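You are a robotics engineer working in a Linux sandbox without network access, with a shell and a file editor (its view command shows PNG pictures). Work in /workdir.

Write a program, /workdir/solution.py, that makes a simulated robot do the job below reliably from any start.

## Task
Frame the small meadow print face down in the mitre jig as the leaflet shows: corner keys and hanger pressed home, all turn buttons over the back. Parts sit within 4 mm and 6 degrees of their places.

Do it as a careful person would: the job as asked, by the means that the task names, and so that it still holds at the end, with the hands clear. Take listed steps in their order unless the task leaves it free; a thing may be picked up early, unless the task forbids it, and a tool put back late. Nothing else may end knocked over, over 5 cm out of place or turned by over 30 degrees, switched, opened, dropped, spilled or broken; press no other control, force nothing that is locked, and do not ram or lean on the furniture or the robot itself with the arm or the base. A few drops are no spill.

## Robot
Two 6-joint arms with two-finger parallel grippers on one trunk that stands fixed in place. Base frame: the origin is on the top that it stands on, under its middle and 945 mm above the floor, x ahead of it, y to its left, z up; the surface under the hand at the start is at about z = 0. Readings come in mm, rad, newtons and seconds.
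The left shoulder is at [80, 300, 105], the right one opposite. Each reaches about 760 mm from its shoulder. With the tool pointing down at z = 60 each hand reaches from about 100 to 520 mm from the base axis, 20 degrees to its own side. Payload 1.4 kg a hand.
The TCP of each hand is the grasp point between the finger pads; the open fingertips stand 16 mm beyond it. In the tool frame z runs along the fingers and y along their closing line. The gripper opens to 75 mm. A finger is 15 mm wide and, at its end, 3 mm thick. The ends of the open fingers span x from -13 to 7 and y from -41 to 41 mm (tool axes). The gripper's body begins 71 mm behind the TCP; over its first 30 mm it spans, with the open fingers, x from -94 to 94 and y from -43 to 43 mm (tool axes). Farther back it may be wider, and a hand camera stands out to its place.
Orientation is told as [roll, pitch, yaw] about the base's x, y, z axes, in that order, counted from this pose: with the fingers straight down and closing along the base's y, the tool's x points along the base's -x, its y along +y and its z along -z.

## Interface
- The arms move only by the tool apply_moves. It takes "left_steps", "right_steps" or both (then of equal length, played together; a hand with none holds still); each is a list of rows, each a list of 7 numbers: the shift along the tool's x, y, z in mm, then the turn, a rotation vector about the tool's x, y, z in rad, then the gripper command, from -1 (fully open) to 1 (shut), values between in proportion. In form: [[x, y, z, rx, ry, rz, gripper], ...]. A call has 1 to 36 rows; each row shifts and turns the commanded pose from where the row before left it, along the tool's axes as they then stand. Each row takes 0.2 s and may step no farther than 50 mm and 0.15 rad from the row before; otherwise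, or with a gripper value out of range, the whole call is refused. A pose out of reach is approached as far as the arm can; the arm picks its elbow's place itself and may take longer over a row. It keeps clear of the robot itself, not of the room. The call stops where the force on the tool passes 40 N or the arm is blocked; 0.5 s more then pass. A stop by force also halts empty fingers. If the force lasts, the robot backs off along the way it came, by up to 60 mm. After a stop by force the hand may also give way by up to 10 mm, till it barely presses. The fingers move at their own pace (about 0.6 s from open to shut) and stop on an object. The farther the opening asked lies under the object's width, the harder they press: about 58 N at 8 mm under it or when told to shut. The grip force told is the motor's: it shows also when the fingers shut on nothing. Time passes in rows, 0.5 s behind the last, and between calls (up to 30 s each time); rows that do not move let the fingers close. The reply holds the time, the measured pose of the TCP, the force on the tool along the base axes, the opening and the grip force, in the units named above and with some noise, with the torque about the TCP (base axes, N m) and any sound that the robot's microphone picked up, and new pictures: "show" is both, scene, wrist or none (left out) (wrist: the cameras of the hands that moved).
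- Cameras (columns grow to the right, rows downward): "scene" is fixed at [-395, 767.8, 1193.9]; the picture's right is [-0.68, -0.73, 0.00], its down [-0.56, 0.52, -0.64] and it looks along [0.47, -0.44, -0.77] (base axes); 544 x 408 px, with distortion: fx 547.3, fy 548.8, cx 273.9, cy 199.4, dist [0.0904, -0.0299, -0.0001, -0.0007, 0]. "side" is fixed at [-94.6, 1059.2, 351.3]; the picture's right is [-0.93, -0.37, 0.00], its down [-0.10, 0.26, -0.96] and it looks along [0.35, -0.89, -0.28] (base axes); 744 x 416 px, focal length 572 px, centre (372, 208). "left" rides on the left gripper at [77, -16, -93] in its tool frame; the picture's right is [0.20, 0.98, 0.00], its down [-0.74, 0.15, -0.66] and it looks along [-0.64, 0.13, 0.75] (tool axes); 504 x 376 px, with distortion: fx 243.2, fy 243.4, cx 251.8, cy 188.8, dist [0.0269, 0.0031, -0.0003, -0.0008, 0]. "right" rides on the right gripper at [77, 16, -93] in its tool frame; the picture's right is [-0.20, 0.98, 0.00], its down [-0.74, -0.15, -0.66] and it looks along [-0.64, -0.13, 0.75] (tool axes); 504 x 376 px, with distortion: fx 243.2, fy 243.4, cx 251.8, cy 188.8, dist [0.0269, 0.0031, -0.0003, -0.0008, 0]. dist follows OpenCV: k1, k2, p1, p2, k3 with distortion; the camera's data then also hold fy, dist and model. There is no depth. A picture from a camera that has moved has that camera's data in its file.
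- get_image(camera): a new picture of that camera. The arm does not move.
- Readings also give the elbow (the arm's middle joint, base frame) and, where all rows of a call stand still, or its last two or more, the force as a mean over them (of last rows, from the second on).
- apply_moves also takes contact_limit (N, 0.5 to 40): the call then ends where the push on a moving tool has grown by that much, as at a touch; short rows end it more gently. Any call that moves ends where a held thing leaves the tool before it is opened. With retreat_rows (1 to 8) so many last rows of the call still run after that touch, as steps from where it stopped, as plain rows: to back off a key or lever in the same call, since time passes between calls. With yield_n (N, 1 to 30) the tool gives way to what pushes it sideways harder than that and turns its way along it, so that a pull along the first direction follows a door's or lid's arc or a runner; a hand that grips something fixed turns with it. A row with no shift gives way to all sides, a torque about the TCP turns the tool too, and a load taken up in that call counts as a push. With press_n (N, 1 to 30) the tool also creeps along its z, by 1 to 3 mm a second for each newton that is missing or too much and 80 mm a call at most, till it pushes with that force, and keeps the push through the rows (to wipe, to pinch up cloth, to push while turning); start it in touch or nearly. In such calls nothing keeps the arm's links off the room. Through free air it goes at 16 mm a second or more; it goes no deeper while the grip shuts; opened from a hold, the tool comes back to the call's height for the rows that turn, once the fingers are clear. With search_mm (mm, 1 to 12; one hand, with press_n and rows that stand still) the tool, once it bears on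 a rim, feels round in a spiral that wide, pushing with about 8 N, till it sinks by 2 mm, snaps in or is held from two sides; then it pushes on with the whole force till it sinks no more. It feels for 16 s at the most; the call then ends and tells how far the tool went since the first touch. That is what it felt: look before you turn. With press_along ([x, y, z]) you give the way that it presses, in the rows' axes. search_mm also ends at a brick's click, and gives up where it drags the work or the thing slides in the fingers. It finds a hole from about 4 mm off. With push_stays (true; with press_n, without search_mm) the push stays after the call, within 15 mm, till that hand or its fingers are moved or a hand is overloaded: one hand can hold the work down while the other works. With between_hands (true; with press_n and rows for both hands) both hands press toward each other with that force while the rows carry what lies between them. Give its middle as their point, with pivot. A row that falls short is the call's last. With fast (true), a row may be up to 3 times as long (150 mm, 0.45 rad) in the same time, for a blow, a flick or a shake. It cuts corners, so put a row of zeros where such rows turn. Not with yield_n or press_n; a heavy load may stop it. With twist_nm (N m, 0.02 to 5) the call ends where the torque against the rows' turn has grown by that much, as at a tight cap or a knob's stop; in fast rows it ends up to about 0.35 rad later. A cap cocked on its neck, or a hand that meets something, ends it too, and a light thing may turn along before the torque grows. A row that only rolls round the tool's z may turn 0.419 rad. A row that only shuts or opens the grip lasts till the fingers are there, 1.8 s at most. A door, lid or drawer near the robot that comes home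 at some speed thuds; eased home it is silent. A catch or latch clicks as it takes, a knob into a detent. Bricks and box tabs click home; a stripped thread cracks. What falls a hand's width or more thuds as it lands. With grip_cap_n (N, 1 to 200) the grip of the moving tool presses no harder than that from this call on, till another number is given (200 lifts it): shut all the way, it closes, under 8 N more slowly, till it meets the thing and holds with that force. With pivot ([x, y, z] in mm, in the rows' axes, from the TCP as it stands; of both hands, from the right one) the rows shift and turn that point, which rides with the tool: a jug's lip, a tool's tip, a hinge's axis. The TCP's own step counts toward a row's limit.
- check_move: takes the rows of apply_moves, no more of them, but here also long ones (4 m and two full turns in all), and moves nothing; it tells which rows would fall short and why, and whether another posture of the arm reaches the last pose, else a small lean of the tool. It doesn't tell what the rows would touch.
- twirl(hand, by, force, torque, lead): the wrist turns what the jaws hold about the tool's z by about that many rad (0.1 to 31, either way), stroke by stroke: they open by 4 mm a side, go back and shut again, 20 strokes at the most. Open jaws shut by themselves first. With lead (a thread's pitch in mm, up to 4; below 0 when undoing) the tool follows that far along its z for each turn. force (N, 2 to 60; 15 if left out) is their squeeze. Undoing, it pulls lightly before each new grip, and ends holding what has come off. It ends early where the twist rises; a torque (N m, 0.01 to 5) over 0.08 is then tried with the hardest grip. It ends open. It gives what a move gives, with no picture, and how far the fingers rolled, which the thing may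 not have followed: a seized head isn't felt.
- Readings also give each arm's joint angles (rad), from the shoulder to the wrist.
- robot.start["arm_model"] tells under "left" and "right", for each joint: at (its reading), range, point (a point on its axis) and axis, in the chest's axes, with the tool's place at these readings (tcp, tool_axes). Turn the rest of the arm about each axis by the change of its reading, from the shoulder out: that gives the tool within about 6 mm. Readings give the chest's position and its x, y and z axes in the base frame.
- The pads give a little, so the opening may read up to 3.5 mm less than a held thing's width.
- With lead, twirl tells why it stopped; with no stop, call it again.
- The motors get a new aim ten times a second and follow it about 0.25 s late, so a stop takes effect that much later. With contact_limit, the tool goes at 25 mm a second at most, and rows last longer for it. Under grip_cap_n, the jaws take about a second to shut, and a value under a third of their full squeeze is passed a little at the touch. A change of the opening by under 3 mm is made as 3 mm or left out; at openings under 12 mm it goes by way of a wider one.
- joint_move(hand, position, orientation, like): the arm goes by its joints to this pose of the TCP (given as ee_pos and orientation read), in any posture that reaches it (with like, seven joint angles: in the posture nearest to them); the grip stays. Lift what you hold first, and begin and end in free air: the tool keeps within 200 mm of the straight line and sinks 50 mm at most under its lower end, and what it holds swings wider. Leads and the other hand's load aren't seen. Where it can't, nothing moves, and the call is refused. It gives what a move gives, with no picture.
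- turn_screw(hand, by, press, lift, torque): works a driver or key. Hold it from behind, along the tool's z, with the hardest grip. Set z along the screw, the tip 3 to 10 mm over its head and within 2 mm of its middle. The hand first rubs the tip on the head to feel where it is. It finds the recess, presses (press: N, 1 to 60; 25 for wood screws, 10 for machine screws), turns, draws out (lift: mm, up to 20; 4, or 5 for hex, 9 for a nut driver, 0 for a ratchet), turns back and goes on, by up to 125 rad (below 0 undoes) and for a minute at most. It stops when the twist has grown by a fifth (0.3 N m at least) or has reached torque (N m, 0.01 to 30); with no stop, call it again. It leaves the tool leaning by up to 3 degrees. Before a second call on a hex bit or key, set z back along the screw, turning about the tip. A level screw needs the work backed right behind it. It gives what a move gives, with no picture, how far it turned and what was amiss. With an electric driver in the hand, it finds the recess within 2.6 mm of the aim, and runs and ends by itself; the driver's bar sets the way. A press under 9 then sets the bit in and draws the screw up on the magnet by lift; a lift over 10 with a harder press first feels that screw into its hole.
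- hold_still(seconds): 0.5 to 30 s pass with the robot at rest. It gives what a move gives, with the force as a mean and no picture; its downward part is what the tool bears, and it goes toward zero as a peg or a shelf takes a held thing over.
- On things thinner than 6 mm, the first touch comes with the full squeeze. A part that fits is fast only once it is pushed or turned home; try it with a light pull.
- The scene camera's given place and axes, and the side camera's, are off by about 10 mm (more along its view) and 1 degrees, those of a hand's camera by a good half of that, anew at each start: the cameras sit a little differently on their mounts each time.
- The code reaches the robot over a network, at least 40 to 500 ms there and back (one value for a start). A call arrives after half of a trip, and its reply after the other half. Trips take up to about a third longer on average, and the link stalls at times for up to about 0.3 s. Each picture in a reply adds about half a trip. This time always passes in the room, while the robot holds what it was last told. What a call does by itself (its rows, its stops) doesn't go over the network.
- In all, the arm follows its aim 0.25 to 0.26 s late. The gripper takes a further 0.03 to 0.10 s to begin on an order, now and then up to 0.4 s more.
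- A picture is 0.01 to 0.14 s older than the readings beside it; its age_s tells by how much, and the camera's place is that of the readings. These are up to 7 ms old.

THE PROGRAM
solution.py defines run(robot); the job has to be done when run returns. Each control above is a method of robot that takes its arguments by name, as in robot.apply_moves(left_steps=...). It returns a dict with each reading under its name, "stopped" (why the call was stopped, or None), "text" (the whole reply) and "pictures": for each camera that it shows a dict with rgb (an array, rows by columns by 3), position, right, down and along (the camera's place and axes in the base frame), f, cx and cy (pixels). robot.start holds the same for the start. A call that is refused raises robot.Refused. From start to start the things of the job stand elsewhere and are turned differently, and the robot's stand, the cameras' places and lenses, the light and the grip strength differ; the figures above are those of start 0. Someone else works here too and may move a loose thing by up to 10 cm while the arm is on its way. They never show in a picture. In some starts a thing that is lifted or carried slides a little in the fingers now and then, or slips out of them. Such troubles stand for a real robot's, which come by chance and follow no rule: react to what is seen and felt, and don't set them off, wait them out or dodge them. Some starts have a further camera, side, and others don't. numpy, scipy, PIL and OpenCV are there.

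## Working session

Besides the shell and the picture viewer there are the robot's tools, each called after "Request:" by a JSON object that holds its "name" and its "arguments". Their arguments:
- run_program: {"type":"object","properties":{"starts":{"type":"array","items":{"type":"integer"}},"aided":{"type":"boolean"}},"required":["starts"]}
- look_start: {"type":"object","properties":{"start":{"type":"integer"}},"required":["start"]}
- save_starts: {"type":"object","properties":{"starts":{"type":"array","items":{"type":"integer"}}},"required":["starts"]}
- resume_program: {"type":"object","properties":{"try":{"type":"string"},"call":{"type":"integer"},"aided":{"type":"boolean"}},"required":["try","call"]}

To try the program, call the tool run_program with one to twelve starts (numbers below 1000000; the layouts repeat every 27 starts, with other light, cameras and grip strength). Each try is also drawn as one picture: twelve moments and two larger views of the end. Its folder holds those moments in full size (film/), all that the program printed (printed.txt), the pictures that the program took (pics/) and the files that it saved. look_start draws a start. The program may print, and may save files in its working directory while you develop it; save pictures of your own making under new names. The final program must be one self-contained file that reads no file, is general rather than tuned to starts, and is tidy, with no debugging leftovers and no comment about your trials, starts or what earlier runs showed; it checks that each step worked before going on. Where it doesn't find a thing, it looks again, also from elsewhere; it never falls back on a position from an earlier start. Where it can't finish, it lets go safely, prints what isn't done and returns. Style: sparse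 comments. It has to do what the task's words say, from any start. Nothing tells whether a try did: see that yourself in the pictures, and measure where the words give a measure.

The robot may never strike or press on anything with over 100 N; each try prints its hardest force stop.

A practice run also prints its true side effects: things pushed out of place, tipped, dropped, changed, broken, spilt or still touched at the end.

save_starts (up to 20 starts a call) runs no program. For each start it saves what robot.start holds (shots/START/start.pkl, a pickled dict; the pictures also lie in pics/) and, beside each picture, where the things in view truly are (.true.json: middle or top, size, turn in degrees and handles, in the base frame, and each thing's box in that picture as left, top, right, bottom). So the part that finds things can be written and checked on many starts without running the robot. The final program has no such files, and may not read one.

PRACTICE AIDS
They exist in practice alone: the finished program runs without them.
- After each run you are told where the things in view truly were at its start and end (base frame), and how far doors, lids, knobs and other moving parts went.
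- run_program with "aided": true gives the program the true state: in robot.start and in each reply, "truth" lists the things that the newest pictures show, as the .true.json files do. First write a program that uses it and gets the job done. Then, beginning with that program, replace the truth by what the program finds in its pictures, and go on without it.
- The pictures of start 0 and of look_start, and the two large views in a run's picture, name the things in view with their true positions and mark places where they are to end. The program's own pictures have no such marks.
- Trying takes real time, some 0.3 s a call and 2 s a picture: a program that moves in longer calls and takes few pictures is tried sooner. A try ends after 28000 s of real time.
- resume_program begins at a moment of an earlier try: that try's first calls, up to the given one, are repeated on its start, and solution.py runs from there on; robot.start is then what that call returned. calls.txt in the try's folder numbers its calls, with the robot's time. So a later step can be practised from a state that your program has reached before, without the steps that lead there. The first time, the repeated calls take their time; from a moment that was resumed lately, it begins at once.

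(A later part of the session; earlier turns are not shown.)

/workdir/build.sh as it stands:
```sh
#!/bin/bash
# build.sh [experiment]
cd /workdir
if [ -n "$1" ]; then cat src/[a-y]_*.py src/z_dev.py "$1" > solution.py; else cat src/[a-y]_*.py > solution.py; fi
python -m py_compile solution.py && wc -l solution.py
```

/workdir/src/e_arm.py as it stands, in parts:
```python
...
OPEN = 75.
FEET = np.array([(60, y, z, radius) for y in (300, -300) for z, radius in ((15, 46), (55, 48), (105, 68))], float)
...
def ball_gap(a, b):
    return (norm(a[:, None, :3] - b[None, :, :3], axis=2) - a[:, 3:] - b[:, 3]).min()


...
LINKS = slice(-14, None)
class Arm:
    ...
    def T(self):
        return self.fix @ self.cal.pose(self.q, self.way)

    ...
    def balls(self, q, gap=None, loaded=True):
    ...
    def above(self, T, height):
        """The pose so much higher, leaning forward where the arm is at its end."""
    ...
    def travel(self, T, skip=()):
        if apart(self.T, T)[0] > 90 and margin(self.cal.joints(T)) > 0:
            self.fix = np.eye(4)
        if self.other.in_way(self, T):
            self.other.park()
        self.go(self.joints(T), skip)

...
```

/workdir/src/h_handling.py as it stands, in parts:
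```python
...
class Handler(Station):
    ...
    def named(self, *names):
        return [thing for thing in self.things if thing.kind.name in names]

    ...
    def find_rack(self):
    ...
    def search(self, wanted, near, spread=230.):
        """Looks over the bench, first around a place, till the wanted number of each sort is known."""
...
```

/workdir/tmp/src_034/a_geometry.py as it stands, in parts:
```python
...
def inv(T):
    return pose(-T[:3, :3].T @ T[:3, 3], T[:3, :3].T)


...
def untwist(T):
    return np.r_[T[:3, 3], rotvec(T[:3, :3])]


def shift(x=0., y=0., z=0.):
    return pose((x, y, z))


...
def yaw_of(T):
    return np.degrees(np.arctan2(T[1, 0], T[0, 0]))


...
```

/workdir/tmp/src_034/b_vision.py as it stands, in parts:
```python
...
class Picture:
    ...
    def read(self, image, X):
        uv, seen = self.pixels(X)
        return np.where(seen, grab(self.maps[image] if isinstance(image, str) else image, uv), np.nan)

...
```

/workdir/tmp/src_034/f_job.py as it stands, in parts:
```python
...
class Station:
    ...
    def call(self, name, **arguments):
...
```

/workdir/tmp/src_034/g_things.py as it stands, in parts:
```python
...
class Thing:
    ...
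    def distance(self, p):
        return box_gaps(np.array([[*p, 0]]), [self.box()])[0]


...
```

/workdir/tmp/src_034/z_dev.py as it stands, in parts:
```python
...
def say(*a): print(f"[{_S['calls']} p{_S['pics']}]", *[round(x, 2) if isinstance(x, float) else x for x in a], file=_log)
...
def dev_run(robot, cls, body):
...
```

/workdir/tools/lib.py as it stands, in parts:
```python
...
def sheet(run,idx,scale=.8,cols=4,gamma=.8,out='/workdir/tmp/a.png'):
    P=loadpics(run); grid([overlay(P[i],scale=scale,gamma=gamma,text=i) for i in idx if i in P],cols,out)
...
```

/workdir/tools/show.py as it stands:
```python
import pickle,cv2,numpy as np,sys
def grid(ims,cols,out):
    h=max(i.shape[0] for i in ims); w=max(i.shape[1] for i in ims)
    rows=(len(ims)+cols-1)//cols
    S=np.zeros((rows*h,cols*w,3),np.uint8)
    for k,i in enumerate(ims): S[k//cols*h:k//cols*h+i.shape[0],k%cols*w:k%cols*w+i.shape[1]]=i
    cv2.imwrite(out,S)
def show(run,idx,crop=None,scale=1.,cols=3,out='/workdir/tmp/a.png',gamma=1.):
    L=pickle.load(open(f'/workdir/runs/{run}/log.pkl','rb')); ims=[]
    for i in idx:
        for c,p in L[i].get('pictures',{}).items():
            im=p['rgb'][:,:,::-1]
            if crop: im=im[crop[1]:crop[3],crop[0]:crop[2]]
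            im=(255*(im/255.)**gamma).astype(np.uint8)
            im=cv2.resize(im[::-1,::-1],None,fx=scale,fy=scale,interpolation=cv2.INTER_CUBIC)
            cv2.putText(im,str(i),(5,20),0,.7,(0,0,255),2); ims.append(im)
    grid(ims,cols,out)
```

```bash
cd /workdir && cut -c1-330 runs/038_start65/log.txt | grep -v anchor | grep -E '^\[' | tail -n 14; grep -n "" runs/038_start65/calls.txt | tail -n 8 | cut -c1-260
```

```text
[411 p68] ODD apply_moves {} {'right hand out of reach, approached as far as the arm can': "row 1 (row 1: the arm would meet the robot's body; short by 4.0 mm and 0.0 rad)"}
[411 p68] TROUBLE the right arm was stopped: out of reach
[412 p68] plan key [  79.95 -182.61   -0.22] 21.73 right 89 [299.6  169.87  17.1 ] -89.99 False
[416 p69] refit 0.94 30 [ 1.4  -0.71  0.52  0.08  0.01 -0.75]
[419 p70] refit 1.0 34 [-0.36 -0.05  0.72  0.12 -0.02  1.38]
[422 p70] grip 18.9 [ 0.01  0.16 -0.75 -0.09  0.17  0.11]
[423 p70] ODD apply_moves {} {'right hand out of reach, approached as far as the arm can': "row 1 (row 1: the arm would meet the robot's body; short by 7.0 mm and 0.017 rad)"}
[423 p70] TROUBLE the right arm was stopped: out of reach
[424 p70] ODD apply_moves {} {'right hand out of reach, approached as far as the arm can': "row 1 (row 1: the arm would meet the robot's body; short by 19.0 mm and 0.017 rad)"}
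[425 p70] REFUSED joint_move it found no way there; nothing moved
[425 p70] leaving
[425 p70] Traceback (most recent call last):
[430 p70] Traceback (most recent call last):
[430 p70] END real 583.36 cpu 74.42
422:422 801.9 s apply_moves
423:423 802.9 s apply_moves
424:424 803.9 s apply_moves
425:425 805.5 s apply_moves
426:426 807.1 s apply_moves
427:427 808.9 s apply_moves
428:428 809.9 s joint_move
429:429 816.0 s apply_moves
```

```bash
cd /workdir && cat tools/lib.py; grep -h "left the tool" runs/0[23]*/log.txt | wc -l; grep -l "left the tool" runs/0[23]*/log.txt; grep -l "slipped out" runs/0[23]*/log.txt
```

```text
import glob,pickle,sys,json,time
sys.path[:0]=['/workdir/tools']
for _f in sorted(glob.glob('/workdir/src/[a-y]_*.py')): exec(compile(open(_f).read(),_f,'exec'))
np.set_printoptions(precision=2, suppress=True, linewidth=170)
from show import grid
def overlay(pic,items=(),scale=2,gamma=.8,box=None,flip=True,rgb=None,text=''):
    src=np.clip(pic.im if rgb is None else rgb,0,255)
    im=cv2.resize((255*(src[:,:,::-1]/255)**gamma).astype(np.uint8),None,fx=scale,fy=scale,interpolation=cv2.INTER_CUBIC)
    for shape,T in items:
        uv=shape.outline(pic,inv(pic.T)@T,gap=3/scale*1.5)[1] if isinstance(shape,Shape) else pic.pixels(app(T,shape))[0]
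        for u in (uv+.5)*scale-.5:
            if 0<=u[0]<im.shape[1]-1 and 0<=u[1]<im.shape[0]-1: im[int(u[1]+.5),int(u[0]+.5)]=(0,255,0)
    if box is not None:
        if len(box)==2:
            c=pic.pixels(np.array([box[0]],float))[0][0]; h=box[1]; c=np.clip(c,h,pic.size-h); box=[c[0]-h,c[1]-h,c[0]+h,c[1]+h]
        b=(np.array(box)*scale).astype(int); im=im[b[1]:b[3],b[0]:b[2]]
    im=np.ascontiguousarray(im[::-1,::-1] if flip else im)
    if text: cv2.putText(im,str(text),(4,18),0,.6,(0,0,255),2)
    return im
def mapview(pic):
    m=pic.maps; return (m['blue'][...,None]*[0,0,255]+m['yellow'][...,None]*[255,255,0]+m['wood'][...,None]*[200,0,0]+m['finger'][...,None]*[0,110,0]+pic.hidden[...,None]*[40,40,40]).astype(np.float32)
def qof(r,c): return joints_for(1 if c=='left' else -1,pose(r[c+'_ee_pos'],Rotation.from_euler('xyz',r[c+'_orientation']).as_matrix()@DOWN))
def oldpics(run,cal='006_start4'):
    xs,Jg,mounts,_=pickle.load(open('/workdir/tmp/cal.pkl','rb'))[cal]; L=pickle.load(open(f'/workdir/runs/{run}/log.pkl','rb')); out={}
    for i,r in enumerate(L):
        for c,d in r.get('pictures',{}).items():
            sd=1 if c=='left' else -1; q=qof(r,c)
            out[i]=Picture(d,mounts[sd],r[c+'_opening'],Calibration(sd,xs[sd]).pose(q,np.clip((q-qof(L[i-1],c))/.002,-1,1))@mounts[sd])
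    return out,Jg
def rectify(pic,T,x0,x1,y0,y1,res,gamma=.7,ticks=5):
    X,Y=np.meshgrid(np.arange(x0,x1,res),np.arange(y1,y0,-res)); uv=pic.pixels(app(T,np.stack([X,Y,0*X],-1)))[0].astype(np.float32)
    im=cv2.remap(pic.im,uv[...,0],uv[...,1],cv2.INTER_CUBIC); im=(255*(np.clip(im[:,:,::-1],0,255)/255)**gamma).astype(np.uint8)
    if ticks:
        for x in np.arange(np.ceil(x0/ticks)*ticks,x1,ticks):
            for y in np.arange(np.ceil(y0/ticks)*ticks,y1,ticks): cv2.circle(im,(int((x-x0)/res+.5),int((y1-y)/res+.5)),2 if x==0 or y==0 else 1,(0,255,0),-1)
    return im
def shapefit(make,P,names,views,reaches=(4,3,2,2),slack=(3,3,3,2,2,2),sig=2.):
    """views: [pics,T]; make(P) must keep its edges in order."""
    P=np.array(P,float); sig=np.ones(len(P))*sig
    for reach in reaches:
        S=make(P); dE=[(make(P+e*.01).edges-S.edges)/.01 for e in np.eye(len(P))]; A=np.diag(1/sig**2); B=np.zeros(len(P)); al=[]
        for v in views:
            v[1]=Fit(v[0],S,v[1],slack,(reach,reach)).T; T=v[1]; Js=[];Jp=[];R=[]
            for pic in v[0]:
                C=inv(pic.T)@T; X,uv,N,k=S.outline(pic,C,2.); k=S.kinds[k]
                if not len(X): continue
                ok,at=find_edges(pic,uv,N,k,reach); X,N,at=X[ok],N[ok],at[ok]
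                a=S.edges[:,0]; d=S.edges[:,1]-a; t=np.clip(((X[:,None]-a)*d).sum(2)/(d*d).sum(1),0,1); i=norm(a+t[...,None]*d-X[:,None],axis=2).argmin(1); t=t[np.arange(len(i)),i][:,None]
                f=lambda C,X:((pic.project(app(C,X))-at)*N).sum(1); r=f(C,X); R.append(r)
                Jp.append(np.stack([(f(C@twist(e*1e-4),X)-r)/1e-4 for e in np.eye(6)],1)); Js.append(np.stack([(f(C,X+.01*(D[i,0]*(1-t)+D[i,1]*t))-r)/.01 for D in dE],1))
            if not R: continue
            r=np.concatenate(R); w=np.sqrt(1/(1+(r/(reach/4))**2))[:,None]; Jp=np.vstack(Jp)*w; Js=np.vstack(Js)*w; s=np.r_[slack[:3],rad(slack[3:])]+1e-6
            Hp=Jp.T@Jp+np.diag(1/s**2); K=Js.T@Jp@np.linalg.inv(Hp); A+=Js.T@Js-K@Jp.T@Js; B+=Js.T@(r*w[:,0])-K@Jp.T@(r*w[:,0]); al.append(r)
        P=P-np.linalg.solve(A,B); al=np.concatenate(al)
    print(len(al),'med',np.median(abs(al)).round(3),dict(zip(names.split(),P.round(2).tolist())),'sd',np.sqrt(np.diag(np.linalg.inv(A))).round(2))
    return P
def rundir(run):
    import os
    return f'/workdir/runs/{run}' if os.path.isdir(f'/workdir/runs/{run}') else sorted(glob.glob(f'/workdir/runs/{run}*'))[0]
def loadpics(run):
    run=rundir(run); out={}
    class Lazy(dict):
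        def __getitem__(s,i):
            n,side,d,m,o,T,q,way=dict.__getitem__(s,i); d=dict(d); d['rgb']=cv2.imdecode(d['rgb'],1); p=Picture(d,m,o,T); p.side,p.q,p.way,p.data=side,q,way,d; return p
    out=Lazy()
    with open(run+'/pics.pkl','rb') as f:
        while True:
            try: x=pickle.load(f); out[x[0]]=x
            except EOFError: return out
def loadjob(run,k=-1):
    p=sorted(glob.glob(rundir(run)+'/ck_*.pkl'),key=lambda p:float(p.split('ck_')[1][:-4]))[k]
    u=pickle.Unpickler(open(p,'rb')); u.persistent_load=lambda k:KINDS[k[1]] if isinstance(k,tuple) else globals().get(k); return u.load()[0]
def sheet(run,idx,scale=.8,cols=4,gamma=.8,out='/workdir/tmp/a.png'):
    P=loadpics(run); grid([overlay(P[i],scale=scale,gamma=gamma,text=i) for i in idx if i in P],cols,out)
def truth(start):
    out=[]
    for f in glob.glob(f'/workdir/shots/{start if start<30 else start%27}/pics/*.true.json'):
        t=json.load(open(f))
        for x in (t if isinstance(t,list) else t['things']):
            k=x.get('centre')
            if not any(y['name']==x['name'] and y.get('centre')==k for y in out): out.append(x)
    return out
def rehide(p,job):
    a=job.left if p.side>0 else job.right
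    for x in job.arms: x.load=None
    p.hide(a.balls(p.q)[-14:]); return p
def near_truth(t,start):
    c=app(t.T,(np.mean(t.kind.extent[:2]),0,0)); b=min((x for x in truth(start) if 'size' in x),key=lambda x:norm(np.array(x['centre'][:2])-c[:2]))
    return b['name'],(c[:2]-b['centre'][:2]).round(1),round(wrap(yaw_of(t.T)-b['yaw']),1)
class _Keep: pass
say=lambda *a:None
tw=lambda T: (untwist(T)*[1,1,1,57.3,57.3,57.3]).round(2)
checkpoint=say
def edgeview(p,shape,T,reach,box,scale=4,gamma=.6):
    X,uv,N,k=shape.outline(p,inv(p.T)@T); ok,at=find_edges(p,uv,N,shape.kinds[k],reach)
    im=overlay(p,[],scale=scale,gamma=gamma,flip=False)
    for u,a,o in zip(uv,at,ok):
        u=((u+.5)*scale).astype(int); a=((a+.5)*scale).astype(int)
        cv2.circle(im,tuple(u),1,(0,255,0) if o else (255,0,255),-1)
        if o: cv2.line(im,tuple(u),tuple(a),(0,0,255),1)
    b=np.array(box)*scale
    return np.ascontiguousarray(im[b[1]:b[3],b[0]:b[2]][::-1,::-1])
5
runs/024_start2/log.txt
runs/038_start27/log.txt
runs/038_start78/log.txt
runs/038_start27/log.txt
runs/038_start78/log.txt
```

```bash
cd /workdir && cut -c1-260 runs/038_start65/log.txt | grep -v anchor | grep -E '^\[' | tail -n 26 | head -14; echo; grep -n -B6 -A12 "left the tool" runs/038_start27/log.txt | grep -v anchor | cut -c1-200 | head -90; echo; grep -B3 -A3 "left the tool" runs/024_start2/log.txt | cut -c1-200
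```

```text
[389 p65] ODD apply_moves {} {'right hand out of reach, approached as far as the arm can': "row 1 (row 1: the arm would meet the robot's body; short by 4.0 mm and 0.0 rad)"}
[389 p65] TROUBLE the right arm was stopped: out of reach
[390 p65] plan key [  78.71 -180.64   -0.05] 20.46 right 11 [299.61  59.87  17.1 ] 0.01 False
[396 p66] refit 0.97 35 [-0.84  1.08 -0.19  0.05 -0.01  1.91]
[397 p66] ODD apply_moves {} {'right hand out of reach, approached as far as the arm can': "row 1 (row 1: the arm would meet the robot's body; short by 4.0 mm and 0.017 rad)"}
[397 p66] TROUBLE the right arm was stopped: out of reach
[398 p66] plan key [  79.28 -181.88   -0.12] 20.61 right 64 [299.61  59.87  17.1 ] -29.99 False
[404 p67] refit 1.0 30 [ 0.17 -0.16  0.28  0.07 -0.05 -0.65]
[405 p67] ODD apply_moves {} {'right hand out of reach, approached as far as the arm can': "row 2 (row 2: the arm would meet the robot's body; short by 14.0 mm and 0.0 rad)"}
[405 p67] TROUBLE the right arm was stopped: out of reach
[406 p67] plan key [  79.14 -181.69    0.08] 20.88 right 61 [299.61  59.87  17.1 ] -179.99 False
[410 p68] refit 0.95 35 [-0.98  0.74 -0.53  0.04  0.02  0.53]
[411 p68] ODD apply_moves {} {'right hand out of reach, approached as far as the arm can': "row 1 (row 1: the arm would meet the robot's body; short by 4.0 mm and 0.0 rad)"}
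[411 p68] TROUBLE the right arm was stopped: out of reach

71-[239 p43] refit 0.88 375 [-0.45 -0.34  0.06  0.12  0.39 -0.04]
72-[239 p43] plan long [254.62 590.7    0.  ] 2.0 left 0 [225.97 114.51  12.  ] -89.84 True
73-[242 p44] refit 0.86 219 [ 1.27 -0.29 -0.64  0.24 -0.11  0.17]
74-[247 p44] grip 23.2 [ 0.06 -0.48 -0.92 -0.32 -0.22  0.17]
75:[249 p44] ODD apply_moves {} {'stopped': 'stopped in row 6 (left hand): the held thing left the tool; the commanded pose is now the measured one', 'stopped in row 6 (left hand)': 'the held thing le
76-[249 p44] TROUBLE something slipped out of the left hand
77-[256 p46] plan long [254.23 476.19   0.  ] 3.16 left 4 [225.97 114.51  12.  ] -89.84 True
78-[259 p47] refit 0.94 245 [ 0.72  0.2  -0.64  0.11 -0.01 -0.16]
79-[264 p47] grip 23.2 [ 0.07 -0.33  0.29 -0.08 -0.21  0.01]
81-[268 p48] hold 0.82 154 [-0.71  0.02  0.34  0.09 -0.02  0.05]
82-[269 p48] offset [ 0.65  0.48  0.74 -0.01  0.    0.45] [1.  0.8 0.8]
83-[270 p48] offset [ 0.37  0.1  -0.09 -0.11  0.13 -0.13] [-0.3  0.4  1.6]
84-[274 p48] offset [ 0.13  0.28  0.52  0.06 -0.16  0.08] [-0.9  2.4 -1. ]
85-[275 p48] offset [-0.25 -0.39  1.35 -0.03 -0.08 -0.07] [-0.5 -0.3  0.6]
86-[276 p48] offset [ 0.77  0.37 -1.17 -0.02 -0.13 -0.03] [ 2.  -2.2  2. ]

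[954 p117] anchor 0.84 26 [-0.13  0.26  0.1   0.01 -0.01  0.02]
[954 p117] refit 1.0 106 [-0.72  0.44  1.18 -0.   -0.45 -0.22]
[958 p117] grip 16.7 [ 0.49 -0.34  0.18 -0.23  0.14  0.13]
[959 p117] ODD apply_moves {} {'stopped': 'stopped in row 5 (right hand): the held thing left the tool; the commanded pose is now the measured one', 'stopped in row 5 (right hand)': 'the held thing le
[959 p117] leaving
[959 p117] Traceback (most recent call last):
  File "solution.py", line 1939, in body
--
    reply = self.send(aims + aims[-1:], **options)
  File "solution.py", line 700, in send
    raise Short(f"the {self.name} arm was stopped: {reply['stopped'] or 'out of reach'}")
<run_path>.Short: the right arm was stopped: stopped in row 5 (right hand): the held thing left the tool; the commanded pose is now the measured one

[964 p117] Traceback (most recent call last):
  File "solution.py", line 1928, in dev_run
--
    reply = self.send(aims + aims[-1:], **options)
  File "solution.py", line 700, in send
    raise Short(f"the {self.name} arm was stopped: {reply['stopped'] or 'out of reach'}")
<run_path>.Short: the right arm was stopped: stopped in row 5 (right hand): the held thing left the tool; the commanded pose is now the measured one

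[964 p117] END real 1878.3 cpu 74.02
```

```bash
cd /workdir && rm -f tmp/a.png && cat > tmp/v.py <<'E'
exec(open('/workdir/tools/lib.py').read())
sheet('038_start78',[26,27,28,29,30,31,96,110],scale=.9,cols=4)
E
python tmp/v.py
```

```text
(no output)
```

View /workdir/tmp/a.png

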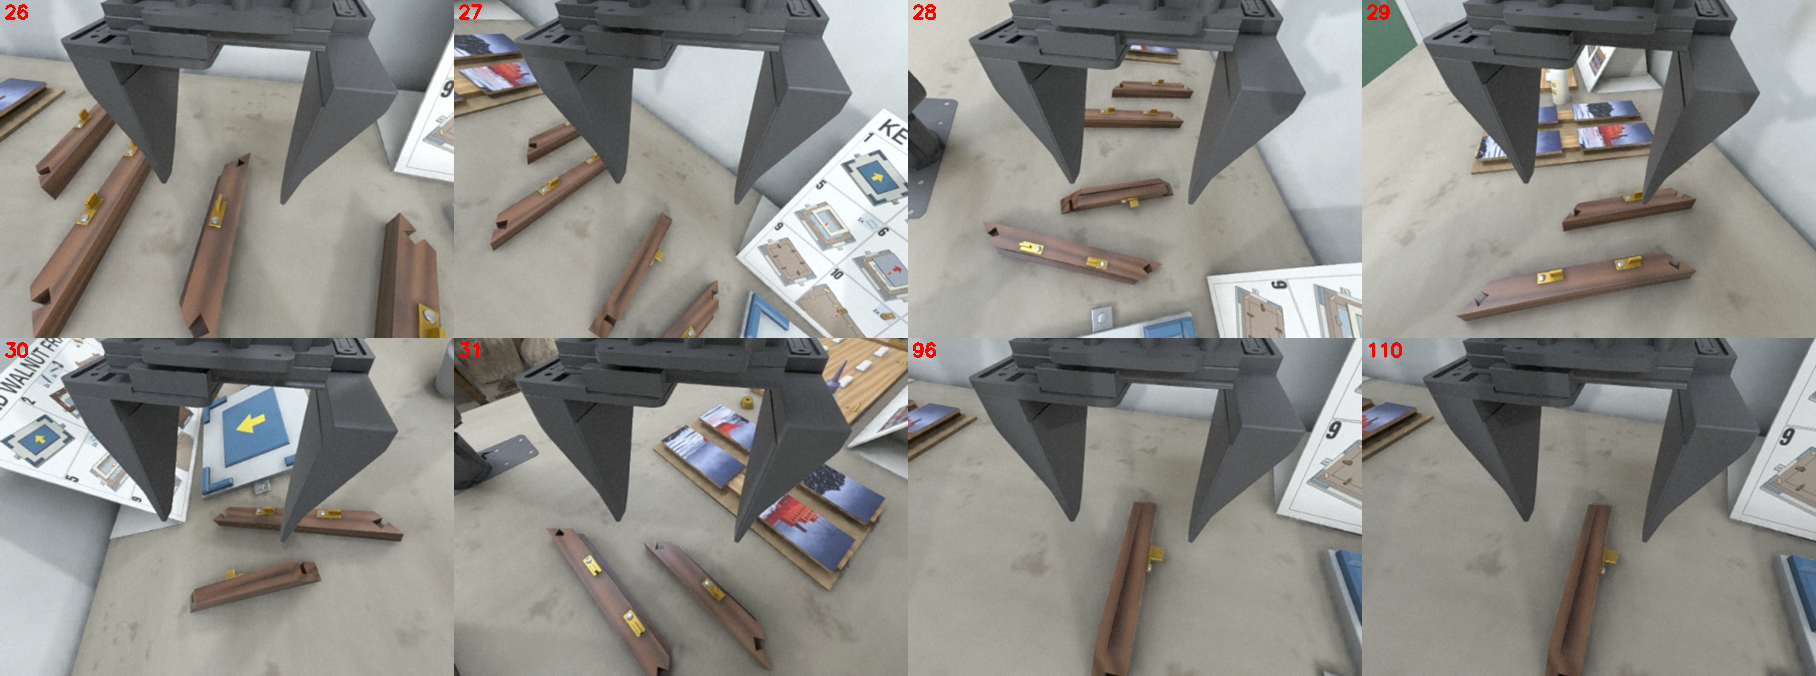

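```bash
cd /workdir && cat tmp/t_hang.py; cat tools/ed.py; cut -c1-200 runs/038_start75/log.txt | grep -v anchor | grep -E '^\[' | tail -n 24
```

```text
exec(open('/workdir/tools/lib.py').read())
import re,os
def cases():
    out=[]
    for f in sorted(glob.glob('/workdir/runs/0[23][0-9]_*/log.txt')):
        run=f.split('/')[-2]; i=None
        if run<'024': continue
        for l in open(f):
            m=re.match(r'\[\d+ p(\d+)\] plan (\w+) .*?\] [\d.]+ (left|right) (\d+)',l)
            if m: i=int(m.group(4)) if m.group(2)=='hanger' else None; first=True
            m=re.match(r'\[\d+ p(\d+)\] hold (.*)',l)
            if m and i is not None and i<KINDS['hanger'].exact and first: out.append((run,int(m.group(1)),i,m.group(2))); first=False
    return out
def iou(pic,shape,T,c):
    r=int(30*pic.f[0]/app(inv(pic.T),c)[2])
    uv=(pic.pixels(c[None])[0].round()+np.stack(np.meshgrid(*[np.arange(-r,r+1,2)]*2),-1)).reshape(-1,2)
    uv=uv[(uv>=0).all(1)&(uv<pic.size).all(1)]; uv=uv[grab(pic.hidden,uv)<.5]
    inside=shape.seen_material(inv(pic.T)@T,pic.ray(uv))!='none'; b=grab(pic.maps['brass'],uv)
    return np.minimum(inside,b).sum()/(np.maximum(inside,b).sum()+1)
if __name__=='__main__':
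  ims=[]
  for run,k,i,txt in cases():
    pic=loadpics(run)[k]; G=KINDS['hanger'].grasps[i][1]; tool=pic.T@inv(pic.mount); T=tool@inv(G); hand=G
    pads = T @ flat(*app(hand, (0, 0, TIP - 4)), yaw_of(hand @ turn(z=90)) + 90)
    shape=Shape().join(HANGER,inv(pads)@T); row=[]
    for a in (0,12,-12,24,-24,36,-36):
        f=best_fit([pic],shape,[T@turn(z=a)@inv(T)@pads@shift(x) for x in (0,-3,3)],[2,.2,.8,.2,.6,5],good=.9)
        row.append((round(yaw_of(inv(pads)@f.T)),round(f.share,2),f.count,round(iou(pic,shape,f.T,app(T,(8,0,4))),2)))
        if a==0: ims.append(overlay(pic,[(shape,f.T)],scale=2.5,gamma=.7,text=run[:3]+'_'+run[9:],box=(app(T,(8,0,4)),55)))
    print(run,i,txt.split()[-1],*['%d:%.2f/%d/%.2f'%r for r in row])
  grid(ims,7,'/workdir/tmp/a.png')
def sub(f,a,b,n=1):
    f='/workdir/src/'+f if '/' not in f else f
    s=open(f).read(); assert s.count(a)>=1,(f,a); assert n==0 or s.count(a)==n,(f,a,s.count(a)); open(f,'w').write(s.replace(a,b))
def between(f,a,b,new):
    """replaces from a (inclusive) up to b (exclusive; None: the end)"""
    f='/workdir/src/'+f if '/' not in f else f
    s=open(f).read(); assert s.count(a)==1,(f,a,s.count(a)); i=s.index(a); j=len(s) if b is None else s.index(b,i+1); open(f,'w').write(s[:i]+new+s[j:])
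[735 p104] turned 1.9 [-1.49 -0.33 -0.3  -0.02  0.11  0.51] [ 2.9 -4.5  0.1]
[741 p105] button 0.93 42 [ 1.02 -0.29 -0.04  0.    0.   90.38]
[745 p106] button 0.93 40 [ 0.41 -0.38 -0.01  0.    0.   -0.13]
[749 p106] tab left 1.9 -0.13 90.0 [-0.32  0.98  1.2  -0.03 -0.24 -0.04] [-1.4  3.2  0. ]
[751 p106] turned 1.9 [-1.73  0.52  0.91 -0.09 -0.06 -0.67] [ 3.  -5.7  0.1]
[757 p107] button 0.93 42 [ 0.34 -0.49 -0.06  0.    0.   90.62]
[760 p108] button 0.95 36 [-0.35  0.29 -0.01  0.    0.   -0.48]
[765 p108] tab right 1.9 -0.48 90.0 [ 0.37 -0.34  0.19  0.13  0.08 -0.01] [-0.2 -1.4  1.8]
[766 p108] turned 1.9 [-0.5  -0.67 -0.67  0.06 -0.3   0.43] [2.7 3.2 0.1]
[771 p109] button 0.95 36 [-0.69 -0.87  0.04  0.    0.   89.34]
[772 p109] CHECKPOINT turn_buttons t 1373.6
[772 p109] plan hanger [ 145.96 -259.64    0.  ] 23.67 right 49 [ 299.8  -140.34   34.  ] 59.82 False
[773 p109] ODD apply_moves {} {'right hand out of reach, approached as far as the arm can': "row 21 (row 21: the arm would meet the robot's body; short by 10.0 mm and 0.07 rad)"}
[777 p110] refit 0.92 100 [-0.5  -0.33  0.48 -0.02 -0.08  1.64]
[780 p111] refit 0.98 87 [ 0.1  -0.06  1.09  0.07 -0.23  0.04]
[783 p111] grip 15.5 [ 0.09 -0.2   0.03  0.3   0.54 -0.06]
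[787 p112] hold 0.87 39 [ -3.64   0.67  -0.26  -0.     0.1  -15.36]
[788 p112] offset [-0.78 -0.68  0.54 -0.07 -0.03 -0.2 ] [2.  2.6 0.2]
[789 p112] offset [ 0.33 -0.07 -0.19  0.01  0.34 -0.06] [1.4 0.3 2.9]
[794 p113] patch [ 302.91 -133.82   41.  ]
[881 p140] leaving
[881 p140] Traceback (most recent call last):
[883 p140] Traceback (most recent call last):
[883 p140] END real 1278.98 cpu 133.13
```

```bash
cd /workdir && for r in runs/038*; do echo $r; grep -E " rack " $r/log.txt | awk '{printf "%s/%s ", $4,$5}'; echo; grep -E " drawn " $r/log.txt | sed 's/.*drawn//' | tr -d '\n'; echo; echo "rubs $(grep -c rubbed $r/log.txt) trouble: $(grep TROUBLE $r/log.txt | sed 's/.*TROUBLE//' | cut -c1-40 | tr '\n' ';')"; grep END $r/log.txt; done
```

```text
runs/038_start27
0.89/323 0.7/355 0.7/345 0.94/325 0.93/276 0.95/207 
 [-6.2 -1.5 -2.6] [-6.6 -0.6 -2.7] [-6.3 -2.  -4.1] [-4.4 -0.4 -2.3] [-6.3 -1.  -4.5]
rubs 3 trouble:  the left arm was stopped: out of reach; the left arm was stopped: out of reach; the left arm was stopped: out of reach; the left arm was stopped: out of reach; the left arm was stopped: out of reach; the left arm was stopped: out of reach; the left arm was stopped: out of reach; the left arm was stopped: out of reach; something slipped out of the left hand; the right arm was stopped: out of reach; the right arm was stopped: out of reach; the right arm was stopped: out of reach; the right arm was stopped: out of reach; the right arm was stopped: out of reach; the right arm was stopped: out of reach; the right arm was stopped: out of reach; the right arm was stopped: out of reach; the right arm was stopped: out of reach; the right arm was stopped: out of reach; the right arm was stopped: out of reach; the right arm was stopped: out of reach; the right arm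 was stopped: out of reach; the right arm was stopped: out of reach; the right arm was stopped: out of reach; the right arm was stopped: out of reach; the right arm was stopped: out of reach; the right arm was stopped: out of reach;
[1143 p157] END real 1631.37 cpu 252.26
runs/038_start41
0.7/377 0.65/359 0.62/356 0.95/311 0.96/265 0.95/188 
 [-5.6 -2.5 -3.4] [-2.5 -0.7 -2.5] [-6.5 -2.4 -4.2] [-6.3 -0.8 -3.2] [-6.2 -0.3 -3.9]
rubs 1 trouble: 
[982 p132] END real 1306.11 cpu 136.68
runs/038_start42
0.9/355 0.85/387 0.94/435 0.93/306 0.9/231 0.97/182 
 [-6.5  1.4 -4.3] [-3.4  0.8 -1.6] [-6.3  1.5 -3.3] [-5.8  0.8 -3.7] [-6.2  4.8 -3.8]
rubs 0 trouble: 
[916 p122] END real 1295.23 cpu 132.98
runs/038_start65
0.96/399 

rubs 0 trouble:  the right arm was stopped: out of reach; the right arm was stopped: out of reach; the right arm was stopped: out of reach; the right arm was stopped: out of reach; the right arm was stopped: out of reach; the right arm was stopped: out of reach; the right arm was stopped: out of reach;
[430 p70] END real 583.36 cpu 74.42
runs/038_start71
0.91/405 0.91/419 0.92/423 0.95/328 0.96/290 0.97/208 
 [-4.   1.3 -2.7] [-5.2  3.1 -2.7] [-4.9  0.7 -2.2] [-4.2  1.3 -2.9] [-4.   2.8 -4.2]
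rubs 1 trouble:  the short is gone;
[983 p128] END real 1382.53 cpu 149.44
runs/038_start72
0.69/301 0.62/307 0.63/306 0.7/260 0.96/270 0.96/187 
 [-5.6 -2.4 -4.5] [-4.1 -0.8 -2.9] [-5.8 -1.  -5.3] [-4.  -0.9 -3. ] [-3.8 -0.5 -3.8]
rubs 0 trouble:  the long was missed;
[981 p127] END real 1346.3 cpu 143.9
runs/038_start74
0.94/429 0.91/365 0.89/359 0.95/276 0.96/259 0.95/174 
 [-5.8  0.8 -4.2] [-6.9  2.6 -4.7] [-7.   0.1 -5. ] [-6.   1.8 -3.3] [-6.4  2.9 -4.5]
rubs 3 trouble:  not home;
[940 p129] END real 1369.63 cpu 129.49
runs/038_start75
0.87/305 0.88/345 0.88/345 0.89/255 0.96/257 0.95/180 
 [-3.2  1.2 -3.6] [-5.3  2.5 -3.9] [-6.5  0.9 -3.5] [-5.2  1.2 -3.8] [-4.8  2.  -4.5]
rubs 1 trouble:  the long was missed;
[883 p140] END real 1278.98 cpu 133.13
runs/038_start78
0.94/394 

rubs 0 trouble:  something slipped out of the left hand; no way [('short', array([ 417.53, -411.; no way [('short', array([ 415.16, -411.; the short is gone; the short is gone;
[540 p138] END real 1584.96 cpu 605.62
```

```bash
cd /workdir && cut -c1-250 runs/038_start27/log.txt | grep -v anchor | grep -E 'plan|ODD|TROUBLE|CHECK' | sed 's/ODD apply_moves {} //; s/hand out of reach, approached as far as the arm can//' | grep -v TROUBLE | head -75
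```

```text
[70 p19] CHECKPOINT calibrate t 132.8
[90 p25] plan short [115.12 433.63   0.  ] 3.92 left 0 [300.24  15.21  12.  ] 0.16 True
[95 p26] {'left ': "row 1 (row 1: the arm would meet the robot's body; short by 5.0 mm and 0.0 rad)"}
[98 p26] plan short [116.4  434.82  -0.38] 4.7 left 10 [300.24  15.21  12.  ] 0.16 True
[103 p27] {'left ': "row 3 (row 3: the arm would meet the robot's body; short by 9.0 mm and 0.0 rad)"}
[104 p27] plan short [115.8  434.54  -0.44] 6.75 left 4 [300.24  15.21  12.  ] 0.16 True
[110 p28] {'left ': "row 1 (row 1: the arm would meet the robot's body; short by 5.0 mm and 0.017 rad)"}
[112 p28] plan short [115.72 435.51  -0.32] 7.09 left 24 [300.24  15.21  12.  ] 0.16 True
[119 p29] {'left ': "row 2 (row 2: the arm would meet the robot's body; short by 4.0 mm and 0.0 rad)"}
[121 p29] plan short [116.36 434.6   -0.18] 8.71 left 30 [300.24  15.21  12.  ] 0.16 True
[126 p30] {'left ': "row 1 (row 1: the arm would meet the robot's body; short by 9.0 mm and 0.017 rad)"}
[127 p30] plan short [115.75 434.53  -0.7 ] 9.92 left 0 [300.24  15.21  12.  ] 0.16 True
[133 p31] {'left ': "row 2 (row 2: the arm would meet the robot's body; short by 6.0 mm and 0.0 rad)"}
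[135 p31] plan short [115.25 434.72  -0.43] 9.96 left 31 [300.24  15.21  12.  ] 0.16 True
[140 p32] {'left ': "row 2 (row 2: the arm would meet the robot's body; short by 12.0 mm and 0.0 rad)"}
[141 p32] plan short [115.54 433.69  -0.59] 10.69 left 10 [300.24  15.21  12.  ] 0.16 True
[146 p33] {'left ': "row 3 (row 3: the arm would meet the robot's body; short by 8.0 mm and 0.0 rad)"}
[147 p33] plan short [235.25 302.87   0.  ] 11.17 left 5 [299.97 114.71  17.1 ] 45.16 False
[165 p35] plan short [300.69 114.68  17.1 ] 3.47 left 1 [300.24  15.21  12.  ] 0.16 True
[197 p39] plan long [353.04 373.2    0.  ] 4.27 left 4 [373.97 114.91  12.  ] 90.16 True
[239 p43] plan long [254.62 590.7    0.  ] 2.0 left 0 [225.97 114.51  12.  ] -89.84 True
[249 p44] {'stopped': 'stopped in row 6 (left hand): the held thing left the tool; the commanded pose is now the measured one', 'stopped in row 6 (left hand)': 'the held thing left the tool; the commanded pose is now the measured o
[256 p46] plan long [254.23 476.19   0.  ] 3.16 left 4 [225.97 114.51  12.  ] -89.84 True
[284 p50] plan short [115.21 435.63  -0.62] 2.0 left 5 [299.7  214.21  12.  ] -179.84 True
[314 p54] CHECKPOINT lay_mouldings t 573.7
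[320 p56] plan key [247.62 -61.08   0.  ] 4.55 left 5 [374.3  215.01  28.  ] 135.16 True
[354 p60] {'heard': 'snap'}
[357 p60] plan key [ 128.79 -186.52    0.  ] 15.43 right 5 [300.12  59.71  17.1 ] 30.16 False
[361 p61] {'right ': "row 2 (row 2: the arm would meet the robot's body; short by 7.0 mm and 0.0 rad)"}
[363 p61] plan key [ 128.06 -183.59    0.25] 15.47 right 0 [300.12  59.71  17.1 ] -149.84 False
[370 p62] {'right ': "row 3 (row 3: the arm would meet the robot's body; short by 13.0 mm and 0.0 rad)"}
[371 p62] plan key [ 132.9  -183.55    0.42] 16.63 right 6 [270.09  69.63  17.1 ] 120.16 False
[379 p63] {'right ': "row 3 (row 3: the arm would meet the robot's body; short by 13.0 mm and 0.017 rad)"}
[380 p63] plan key [ 128.95 -183.86    0.25] 16.78 right 1 [270.09  69.63  17.1 ] -59.84 False
[386 p64] {'right ': "row 3 (row 3: the arm would meet the robot's body; short by 5.0 mm and 0.0 rad)"}
[387 p64] plan key [ 132.08 -185.73    0.21] 17.28 right 4 [270.09  69.63  17.1 ] -149.84 False
[392 p65] {'right ': "row 3 (row 3: the arm would meet the robot's body; short by 5.0 mm and 0.0 rad)"}
[393 p65] plan key [ 132.12 -182.98    0.42] 17.28 right 9 [270.09  69.63  17.1 ] 30.16 False
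[398 p66] {'right ': "row 3 (row 3: the arm would meet the robot's body; short by 13.0 mm and 0.0 rad)"}
[399 p66] plan key [117.19  -3.92   0.  ] 18.46 left 60 [299.82 169.71  17.1 ] 60.16 False
[430 p71] plan key [300.27 167.66  17.1 ] 5.47 left 6 [374.84  14.81  28.  ] 45.16 True
[462 p75] {'heard': 'snap'}
[465 p75] plan key [ 126.28 -184.04    0.44] 15.59 right 5 [300.12  59.71  17.1 ] 30.16 False
[469 p76] {'right ': "row 2 (row 2: the arm would meet the robot's body; short by 13.0 mm and 0.0 rad)"}
[471 p76] plan key [ 128.03 -183.61    0.37] 15.64 right 0 [300.12  59.71  17.1 ] -149.84 False
[478 p77] {'right ': "row 3 (row 3: the arm would meet the robot's body; short by 6.0 mm and 0.0 rad)"}
[479 p77] plan key [ 133.49 -183.72    0.55] 16.41 right 6 [270.09  69.63  17.1 ] 150.16 False
[486 p78] {'right ': "row 3 (row 3: the arm would meet the robot's body; short by 8.0 mm and 0.0 rad)"}
[487 p78] plan key [ 129.27 -182.7     0.29] 16.55 right 1 [270.09  69.63  17.1 ] -29.84 False
[493 p79] {'right ': "row 4 (row 4: the arm would meet the robot's body; short by 5.0 mm and 0.0 rad)"}
[495 p79] plan key [ 131.96 -184.98    0.28] 17.15 right 4 [270.09  69.63  17.1 ] -149.84 False
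[500 p80] {'right ': "row 3 (row 3: the arm would meet the robot's body; short by 12.0 mm and 0.0 rad)"}
[501 p80] plan key [ 132.24 -182.33    0.45] 17.14 right 9 [270.09  69.63  17.1 ] 30.16 False
[506 p81] {'right ': "row 2 (row 2: the arm would meet the robot's body; short by 4.0 mm and 0.0 rad)"}
[507 p81] plan key [ 126.47 -184.15    0.41] 18.78 right 7 [300.12  59.71  17.1 ] 120.16 False
[512 p82] {'right ': "row 1 (row 1: the arm would meet the robot's body; short by 9.0 mm and 0.017 rad)"}
[513 p82] plan key [ 130.33 -183.45    0.36] 19.73 right 85 [270.09  69.63  17.1 ] 60.16 False
[518 p83] {'right ': "row 2 (row 2: the arm would meet the robot's body; short by 10.0 mm and 0.017 rad)"}
[519 p83] plan key [ 127.09 -182.59    0.36] 19.7 right 2 [300.12  59.71  17.1 ] -59.84 False
[525 p84] {'right ': "row 3 (row 3: the arm would meet the robot's body; short by 6.0 mm and 0.017 rad)"}
[526 p84] plan key [ 130.03 -186.31    0.  ] 19.76 right 35 [270.09  69.63  17.1 ] -119.84 False
[531 p85] {'right ': "row 1 (row 1: the arm would meet the robot's body; short by 6.0 mm and 0.0 rad)"}
[532 p85] plan key [ 132.82 -183.65    0.3 ] 20.69 right 86 [300.12  59.71  17.1 ] 150.16 False
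[538 p86] {'right ': "row 2 (row 2: the arm would meet the robot's body; short by 12.0 mm and 0.0 rad)"}
[539 p86] plan key [ 129.27 -183.02    0.2 ] 21.02 right 36 [300.12  59.71  17.1 ] -29.84 False
[546 p87] {'right ': "row 3 (row 3: the arm would meet the robot's body; short by 8.0 mm and 0.0 rad)"}
[547 p87] plan key [ 130.27 -185.97    0.14] 21.59 right 5 [300.12  59.71  17.1 ] 30.16 False
[569 p90] plan key [300.54  59.84  17.1 ] 5.59 left 5 [225.1  214.61  28.  ] 45.16 True
[599 p94] {'heard': 'snap'}
[602 p94] plan key [ 328.22 -237.19    0.  ] 19.18 right 8 [225.64  14.41  28.  ] 135.16 True
[644 p99] {'heard': 'snap'}
[648 p99] CHECKPOINT set_keys t 1084.7
[676 p101] CHECKPOINT handed glazing t 1142.1
[736 p107] CHECKPOINT handed mount t 1242.5
[797 p113] CHECKPOINT handed print t 1338.4
```

```bash
cd /workdir && cat > dev/x37.py <<'E'
def body(job):
    job.find_rack()
    job.search({'short': 2, 'long': 2}, job.jig[:3, 3] + [0, 330, 0])
    thing = min(job.named('short'), key=lambda t: t.distance([115, 434, 10]))
    arm = job.left
    G = thing.kind.grasps[0][1]
    goal = thing.T @ G
    def raw(aims, name='apply_moves'):
        path = [arm.aim] + aims
        rows = [[*map(float, untwist(inv(a) @ b)), float(1 - 2 * arm.gap / OPEN)] for a, b in zip(path, path[1:])]
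        t = job.reply['time']
        r = job.call(name, left_steps=rows)
        if name == 'apply_moves':
            arm.aim = path[-1]
            B = arm.balls(arm.q)
            say('read-aim', arm.read[:3, 3] - arm.aim[:3, 3], 'dt', job.reply['time'] - t, 'gap', ball_gap(B[:LINKS.start], FEET), 'z', arm.T[2, 3], arm.force)
        else: say('check', r['text'][:400])
    for step in 15, 15, 8, 4, 25:
        arm.aim_known = False
        arm.gap = OPEN
        arm.travel(arm.above(goal, 60))
        arm.gap = 39
        say('step', step, arm.q, arm.T[:3, 3], yaw_of(arm.T))
        raw([arm.aim] * 3)
        start = arm.aim
        n = int(48 / step + .5)
        down = [shift(z=-48 * (i + 1) / n) @ start for i in range(n)]
        raw(down, 'check_move')
        raw(down)
        raw([arm.aim] * 3)
        raw([arm.aim] * 3)
        raw(down[::-1][1:] + [start])
        raw([arm.aim] * 3)
def run(robot): dev_run(robot, Framer, body)
E
./build.sh dev/x37.py
```

```text
2203 solution.py
```

Request:
{"name": "resume_program", "arguments": {"try": "038_start27", "call": 70, "aided": true}}

```text
start 27: the program ran to its end; ended at 251 s after 65 calls; force stops 0; side effects: none; picture: runs/039_start27/film.png
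truly, at the start (base frame, mm): long walnut moulding middle [353.0, 373.0, 11.0], turned -3.0 degrees; short walnut moulding middle [117.0, 434.0, 11.0], turned -170.0 degrees; long walnut moulding middle [257.0, 590.0, 11.0], turned 18.0 degrees; short walnut moulding middle [236.0, 303.0, 11.0], turned -171.0 degrees; acrylic glazing middle [468.0, -185.0, 70.0], turned -4.0 degrees; window mount middle [462.0, -256.0, 70.0], turned -4.0 degrees; small meadow print middle [470.0, -149.0, 70.0], turned -4.0 degrees; foam filler sheet middle [465.0, -222.0, 70.0], turned -4.0 degrees; hardboard back middle [459.0, -296.0, 70.0], turned -4.0 degrees; dovetail key middle [119.0, 3.0, 8.0], turned 127.0 degrees; dovetail key middle [128.0, -182.0, 8.0], turned 106.0 degrees; dovetail key middle [328.0, -236.0, 8.0], turned -19.0 degrees; dovetail key middle [249.0, -56.0, 8.0], turned -85.0 degrees; press-on hanger middle [384.0, -360.0, 5.0], turned -82.0 degrees; second turn button middle [403.0, 373.0, 26.0], turned to 0.0 degrees (shut 0.0, open 110.0); first turn button middle [324.0, 377.0, 26.0], turned to 0.0 degrees (shut 0.0, open 110.0)
truly, at the end (base frame, mm): long walnut moulding middle [353.0, 373.0, 11.0], turned -3.0 degrees; short walnut moulding middle [117.0, 434.0, 11.0], turned -170.0 degrees; long walnut moulding middle [257.0, 590.0, 11.0], turned 18.0 degrees; short walnut moulding middle [236.0, 303.0, 11.0], turned -171.0 degrees; acrylic glazing middle [468.0, -185.0, 70.0], turned -4.0 degrees; window mount middle [462.0, -256.0, 70.0], turned -4.0 degrees; small meadow print middle [470.0, -149.0, 70.0], turned -4.0 degrees; foam filler sheet middle [465.0, -222.0, 70.0], turned -4.0 degrees; hardboard back middle [459.0, -296.0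, 70.0], turned -4.0 degrees; dovetail key middle [119.0, 3.0, 8.0], turned 127.0 degrees; dovetail key middle [128.0, -182.0, 8.0], turned 106.0 degrees; dovetail key middle [328.0, -236.0, 8.0], turned -19.0 degrees; press-on hanger middle [384.0, -360.0, 5.0], turned -82.0 degrees; third turn button middle [107.0, 430.0, 26.0], turned to 0.0 degrees (shut 0.0, open 110.0); sixth turn button middle [226.0, 300.0, 26.0], turned to 0.0 degrees (shut 0.0, open 110.0); fourth turn button middle [229.0, 582.0, 26.0], turned to 0.0 degrees (shut 0.0, open 110.0)
truly, parts that move: second turn button turns from 0 (shut) to 110 (open) degrees: 0 at the start, 0 to 0 on the way, 0 at the end; first turn button turns from 0 (shut) to 110 (open) degrees: 0 at the start, 0 to 0 on the way, 0 at the end; third turn button turns from 0 (shut) to 110 (open) degrees: 0 at the start, 0 to 0 on the way, 0 at the end; fourth turn button turns from 0 (shut) to 110 (open) degrees: 0 at the start, 0 to 0 on the way, 0 at the end; sixth turn button turns from 0 (shut) to 110 (open) degrees: 0 at the start, 0 to 0 on the way, 0 at the end; fifth turn button turns from 0 (shut) to 110 (open) degrees: 0 at the start, 0 to 0 on the way, 0 at the end
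```

```bash
cd /workdir && cut -c1-420 runs/039_start27/log.txt | sed 's/hand out of reach, approached as far as the arm can//'
```

```text
[70 p0] restored /workdir/runs/038_start27/ck_132.8.pkl
[73 p1] rack 0.9 327 [ 463.86 -221.33    0.78] -4.35
[92 p6] step 15 [ 1.36 -0.57  2.36  1.37 -0.01 -1.99] [116.96 437.44  89.8 ] 9.66
[93 p6] read-aim [1.07 3.16 1.17] dt 1.8 gap 21.45 z 89.81 [0.6 1.  0.1]
[94 p6] check every row is in reach
[95 p6] read-aim [0.17 1.66 2.07] dt 1.3 gap 11.91 z 42.63 [-2.9  0.5  3.3]
[96 p6] read-aim [0.07 1.56 2.07] dt 1.1 gap 11.82 z 42.62 [-1.6  0.9  1. ]
[97 p6] read-aim [0.07 1.46 1.97] dt 1.3 gap 11.7 z 42.51 [-1.4  0.1  2.2]
[98 p6] read-aim [ 0.47  2.16 -4.43] dt 1.2 gap 19.94 z 83.6 [ 0.9 -0.1 -2.5]
[99 p6] read-aim [ 0.47  2.46 -4.33] dt 1.3 gap 20.12 z 83.74 [ 1.5  1.1 -1.5]
[101 p6] step 15 [ 1.38 -0.54  2.36  1.37 -0.01 -1.96] [114.24 436.81  85.83] 9.71
[102 p6] read-aim [-1.52 -0.05 -2.26] dt 1.3 gap 21.87 z 85.88 [ 0.7 -2.1 -1.8]
[103 p6] check every row is in reach
[104 p6] read-aim [-2.32  0.85  2.04] dt 1.3 gap 15.09 z 42.47 [ 0.  -1.5  0.8]
[105 p6] read-aim [-2.22  0.55  2.04] dt 1.2 gap 14.77 z 42.44 [ 0.9 -0.7  0.9]
[106 p6] read-aim [-2.22  0.55  1.94] dt 1.1 gap 14.76 z 42.35 [ 0.2 -0.8  1.3]
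[107 p6] read-aim [-1.32 -0.55 -4.76] dt 1.2 gap 20.96 z 83.19 [ 0.1  0.3 -3.6]
[108 p6] read-aim [-1.12 -0.25 -4.66] dt 1.2 gap 21.12 z 83.33 [-0.3  0.3 -1.5]
[110 p6] step 8 [ 1.37 -0.55  2.37  1.37 -0.01 -1.97] [114.75 436.32  85.76] 10.01
[111 p6] read-aim [-0.06 -0.35 -2.68] dt 1.5 gap 20.57 z 86.97 [ 0.  -0.8 -2. ]
[112 p6] check every row is in reach
[113 p6] read-aim [0.24 0.65 2.82] dt 1.9 gap 13.53 z 44.9 [-1.1  0.   2.3]
[114 p6] read-aim [0.24 0.55 2.72] dt 1.2 gap 13.5 z 44.78 [-0.3  0.   1.7]
[115 p6] read-aim [0.24 0.45 2.72] dt 1.1 gap 13.4 z 44.77 [-0.7  0.9  0.5]
[116 p6] read-aim [ 0.24 -1.65 -3.78] dt 1.8 gap 19.15 z 85.85 [ 2.1 -0.1 -3.5]
[117 p6] read-aim [ 0.24 -1.45 -3.78] dt 1.2 gap 19.28 z 85.85 [ 1.4 -0.6 -2.4]
[119 p6] step 4 [ 1.38 -0.53  2.37  1.37 -0.01 -1.97] [114.74 435.15  83.69] 9.86
[120 p6] read-aim [-0.62 -1.   -2.5 ] dt 1.3 gap 20.61 z 83.6 [ 0.6 -0.9 -1.6]
[121 p6] check every row is in reach
[122 p6] read-aim [-1.82  0.    3.1 ] dt 3.1 gap 14.55 z 41.47 [-0.3 -1.5  1.8]
[123 p6] read-aim [-1.72  0.    3.  ] dt 1.1 gap 14.53 z 41.37 [ 0.1 -0.3  2.5]
[124 p6] read-aim [-1.82  0.    2.9 ] dt 1.2 gap 14.54 z 41.27 [ 1.  -0.4  2.2]
[125 p6] read-aim [-0.52  1.   -4.6 ] dt 3.0 gap 22.0 z 81.29 [-0.2  0.4 -2.3]
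[126 p6] read-aim [-0.52  1.1  -4.6 ] dt 1.2 gap 22.1 z 81.3 [ 1.1  1.2 -3. ]
[128 p6] step 25 [ 1.37 -0.56  2.37  1.37 -0.01 -1.99] [115.56 436.9   86.  ] 10.41
[129 p6] read-aim [ 1.35  0.11 -3.28] dt 1.4 gap 20.58 z 87.0 [-1.   1.5 -2.2]
[130 p6] check every row is in reach
[131 p6] read-aim [1.45 0.11 2.62] dt 1.1 gap 12.7 z 45.34 [-0.2 -0.7  2.6]
[132 p6] read-aim [ 1.45 -0.09  2.52] dt 1.1 gap 12.5 z 45.22 [-0.4 -0.3  1.9]
[133 p6] read-aim [ 1.45 -0.09  2.52] dt 1.2 gap 12.5 z 45.22 [-1.8 -0.3  0.9]
[134 p6] read-aim [-0.05 -0.89 -5.08] dt 1.0 gap 19.71 z 85.08 [ 1.9 -0.3 -3.4]
[135 p6] read-aim [ 0.05 -0.49 -5.08] dt 1.3 gap 19.98 z 85.13 [ 1.7 -0.1 -1.8]
[135 p6] END real 90.32 cpu 31.71
```

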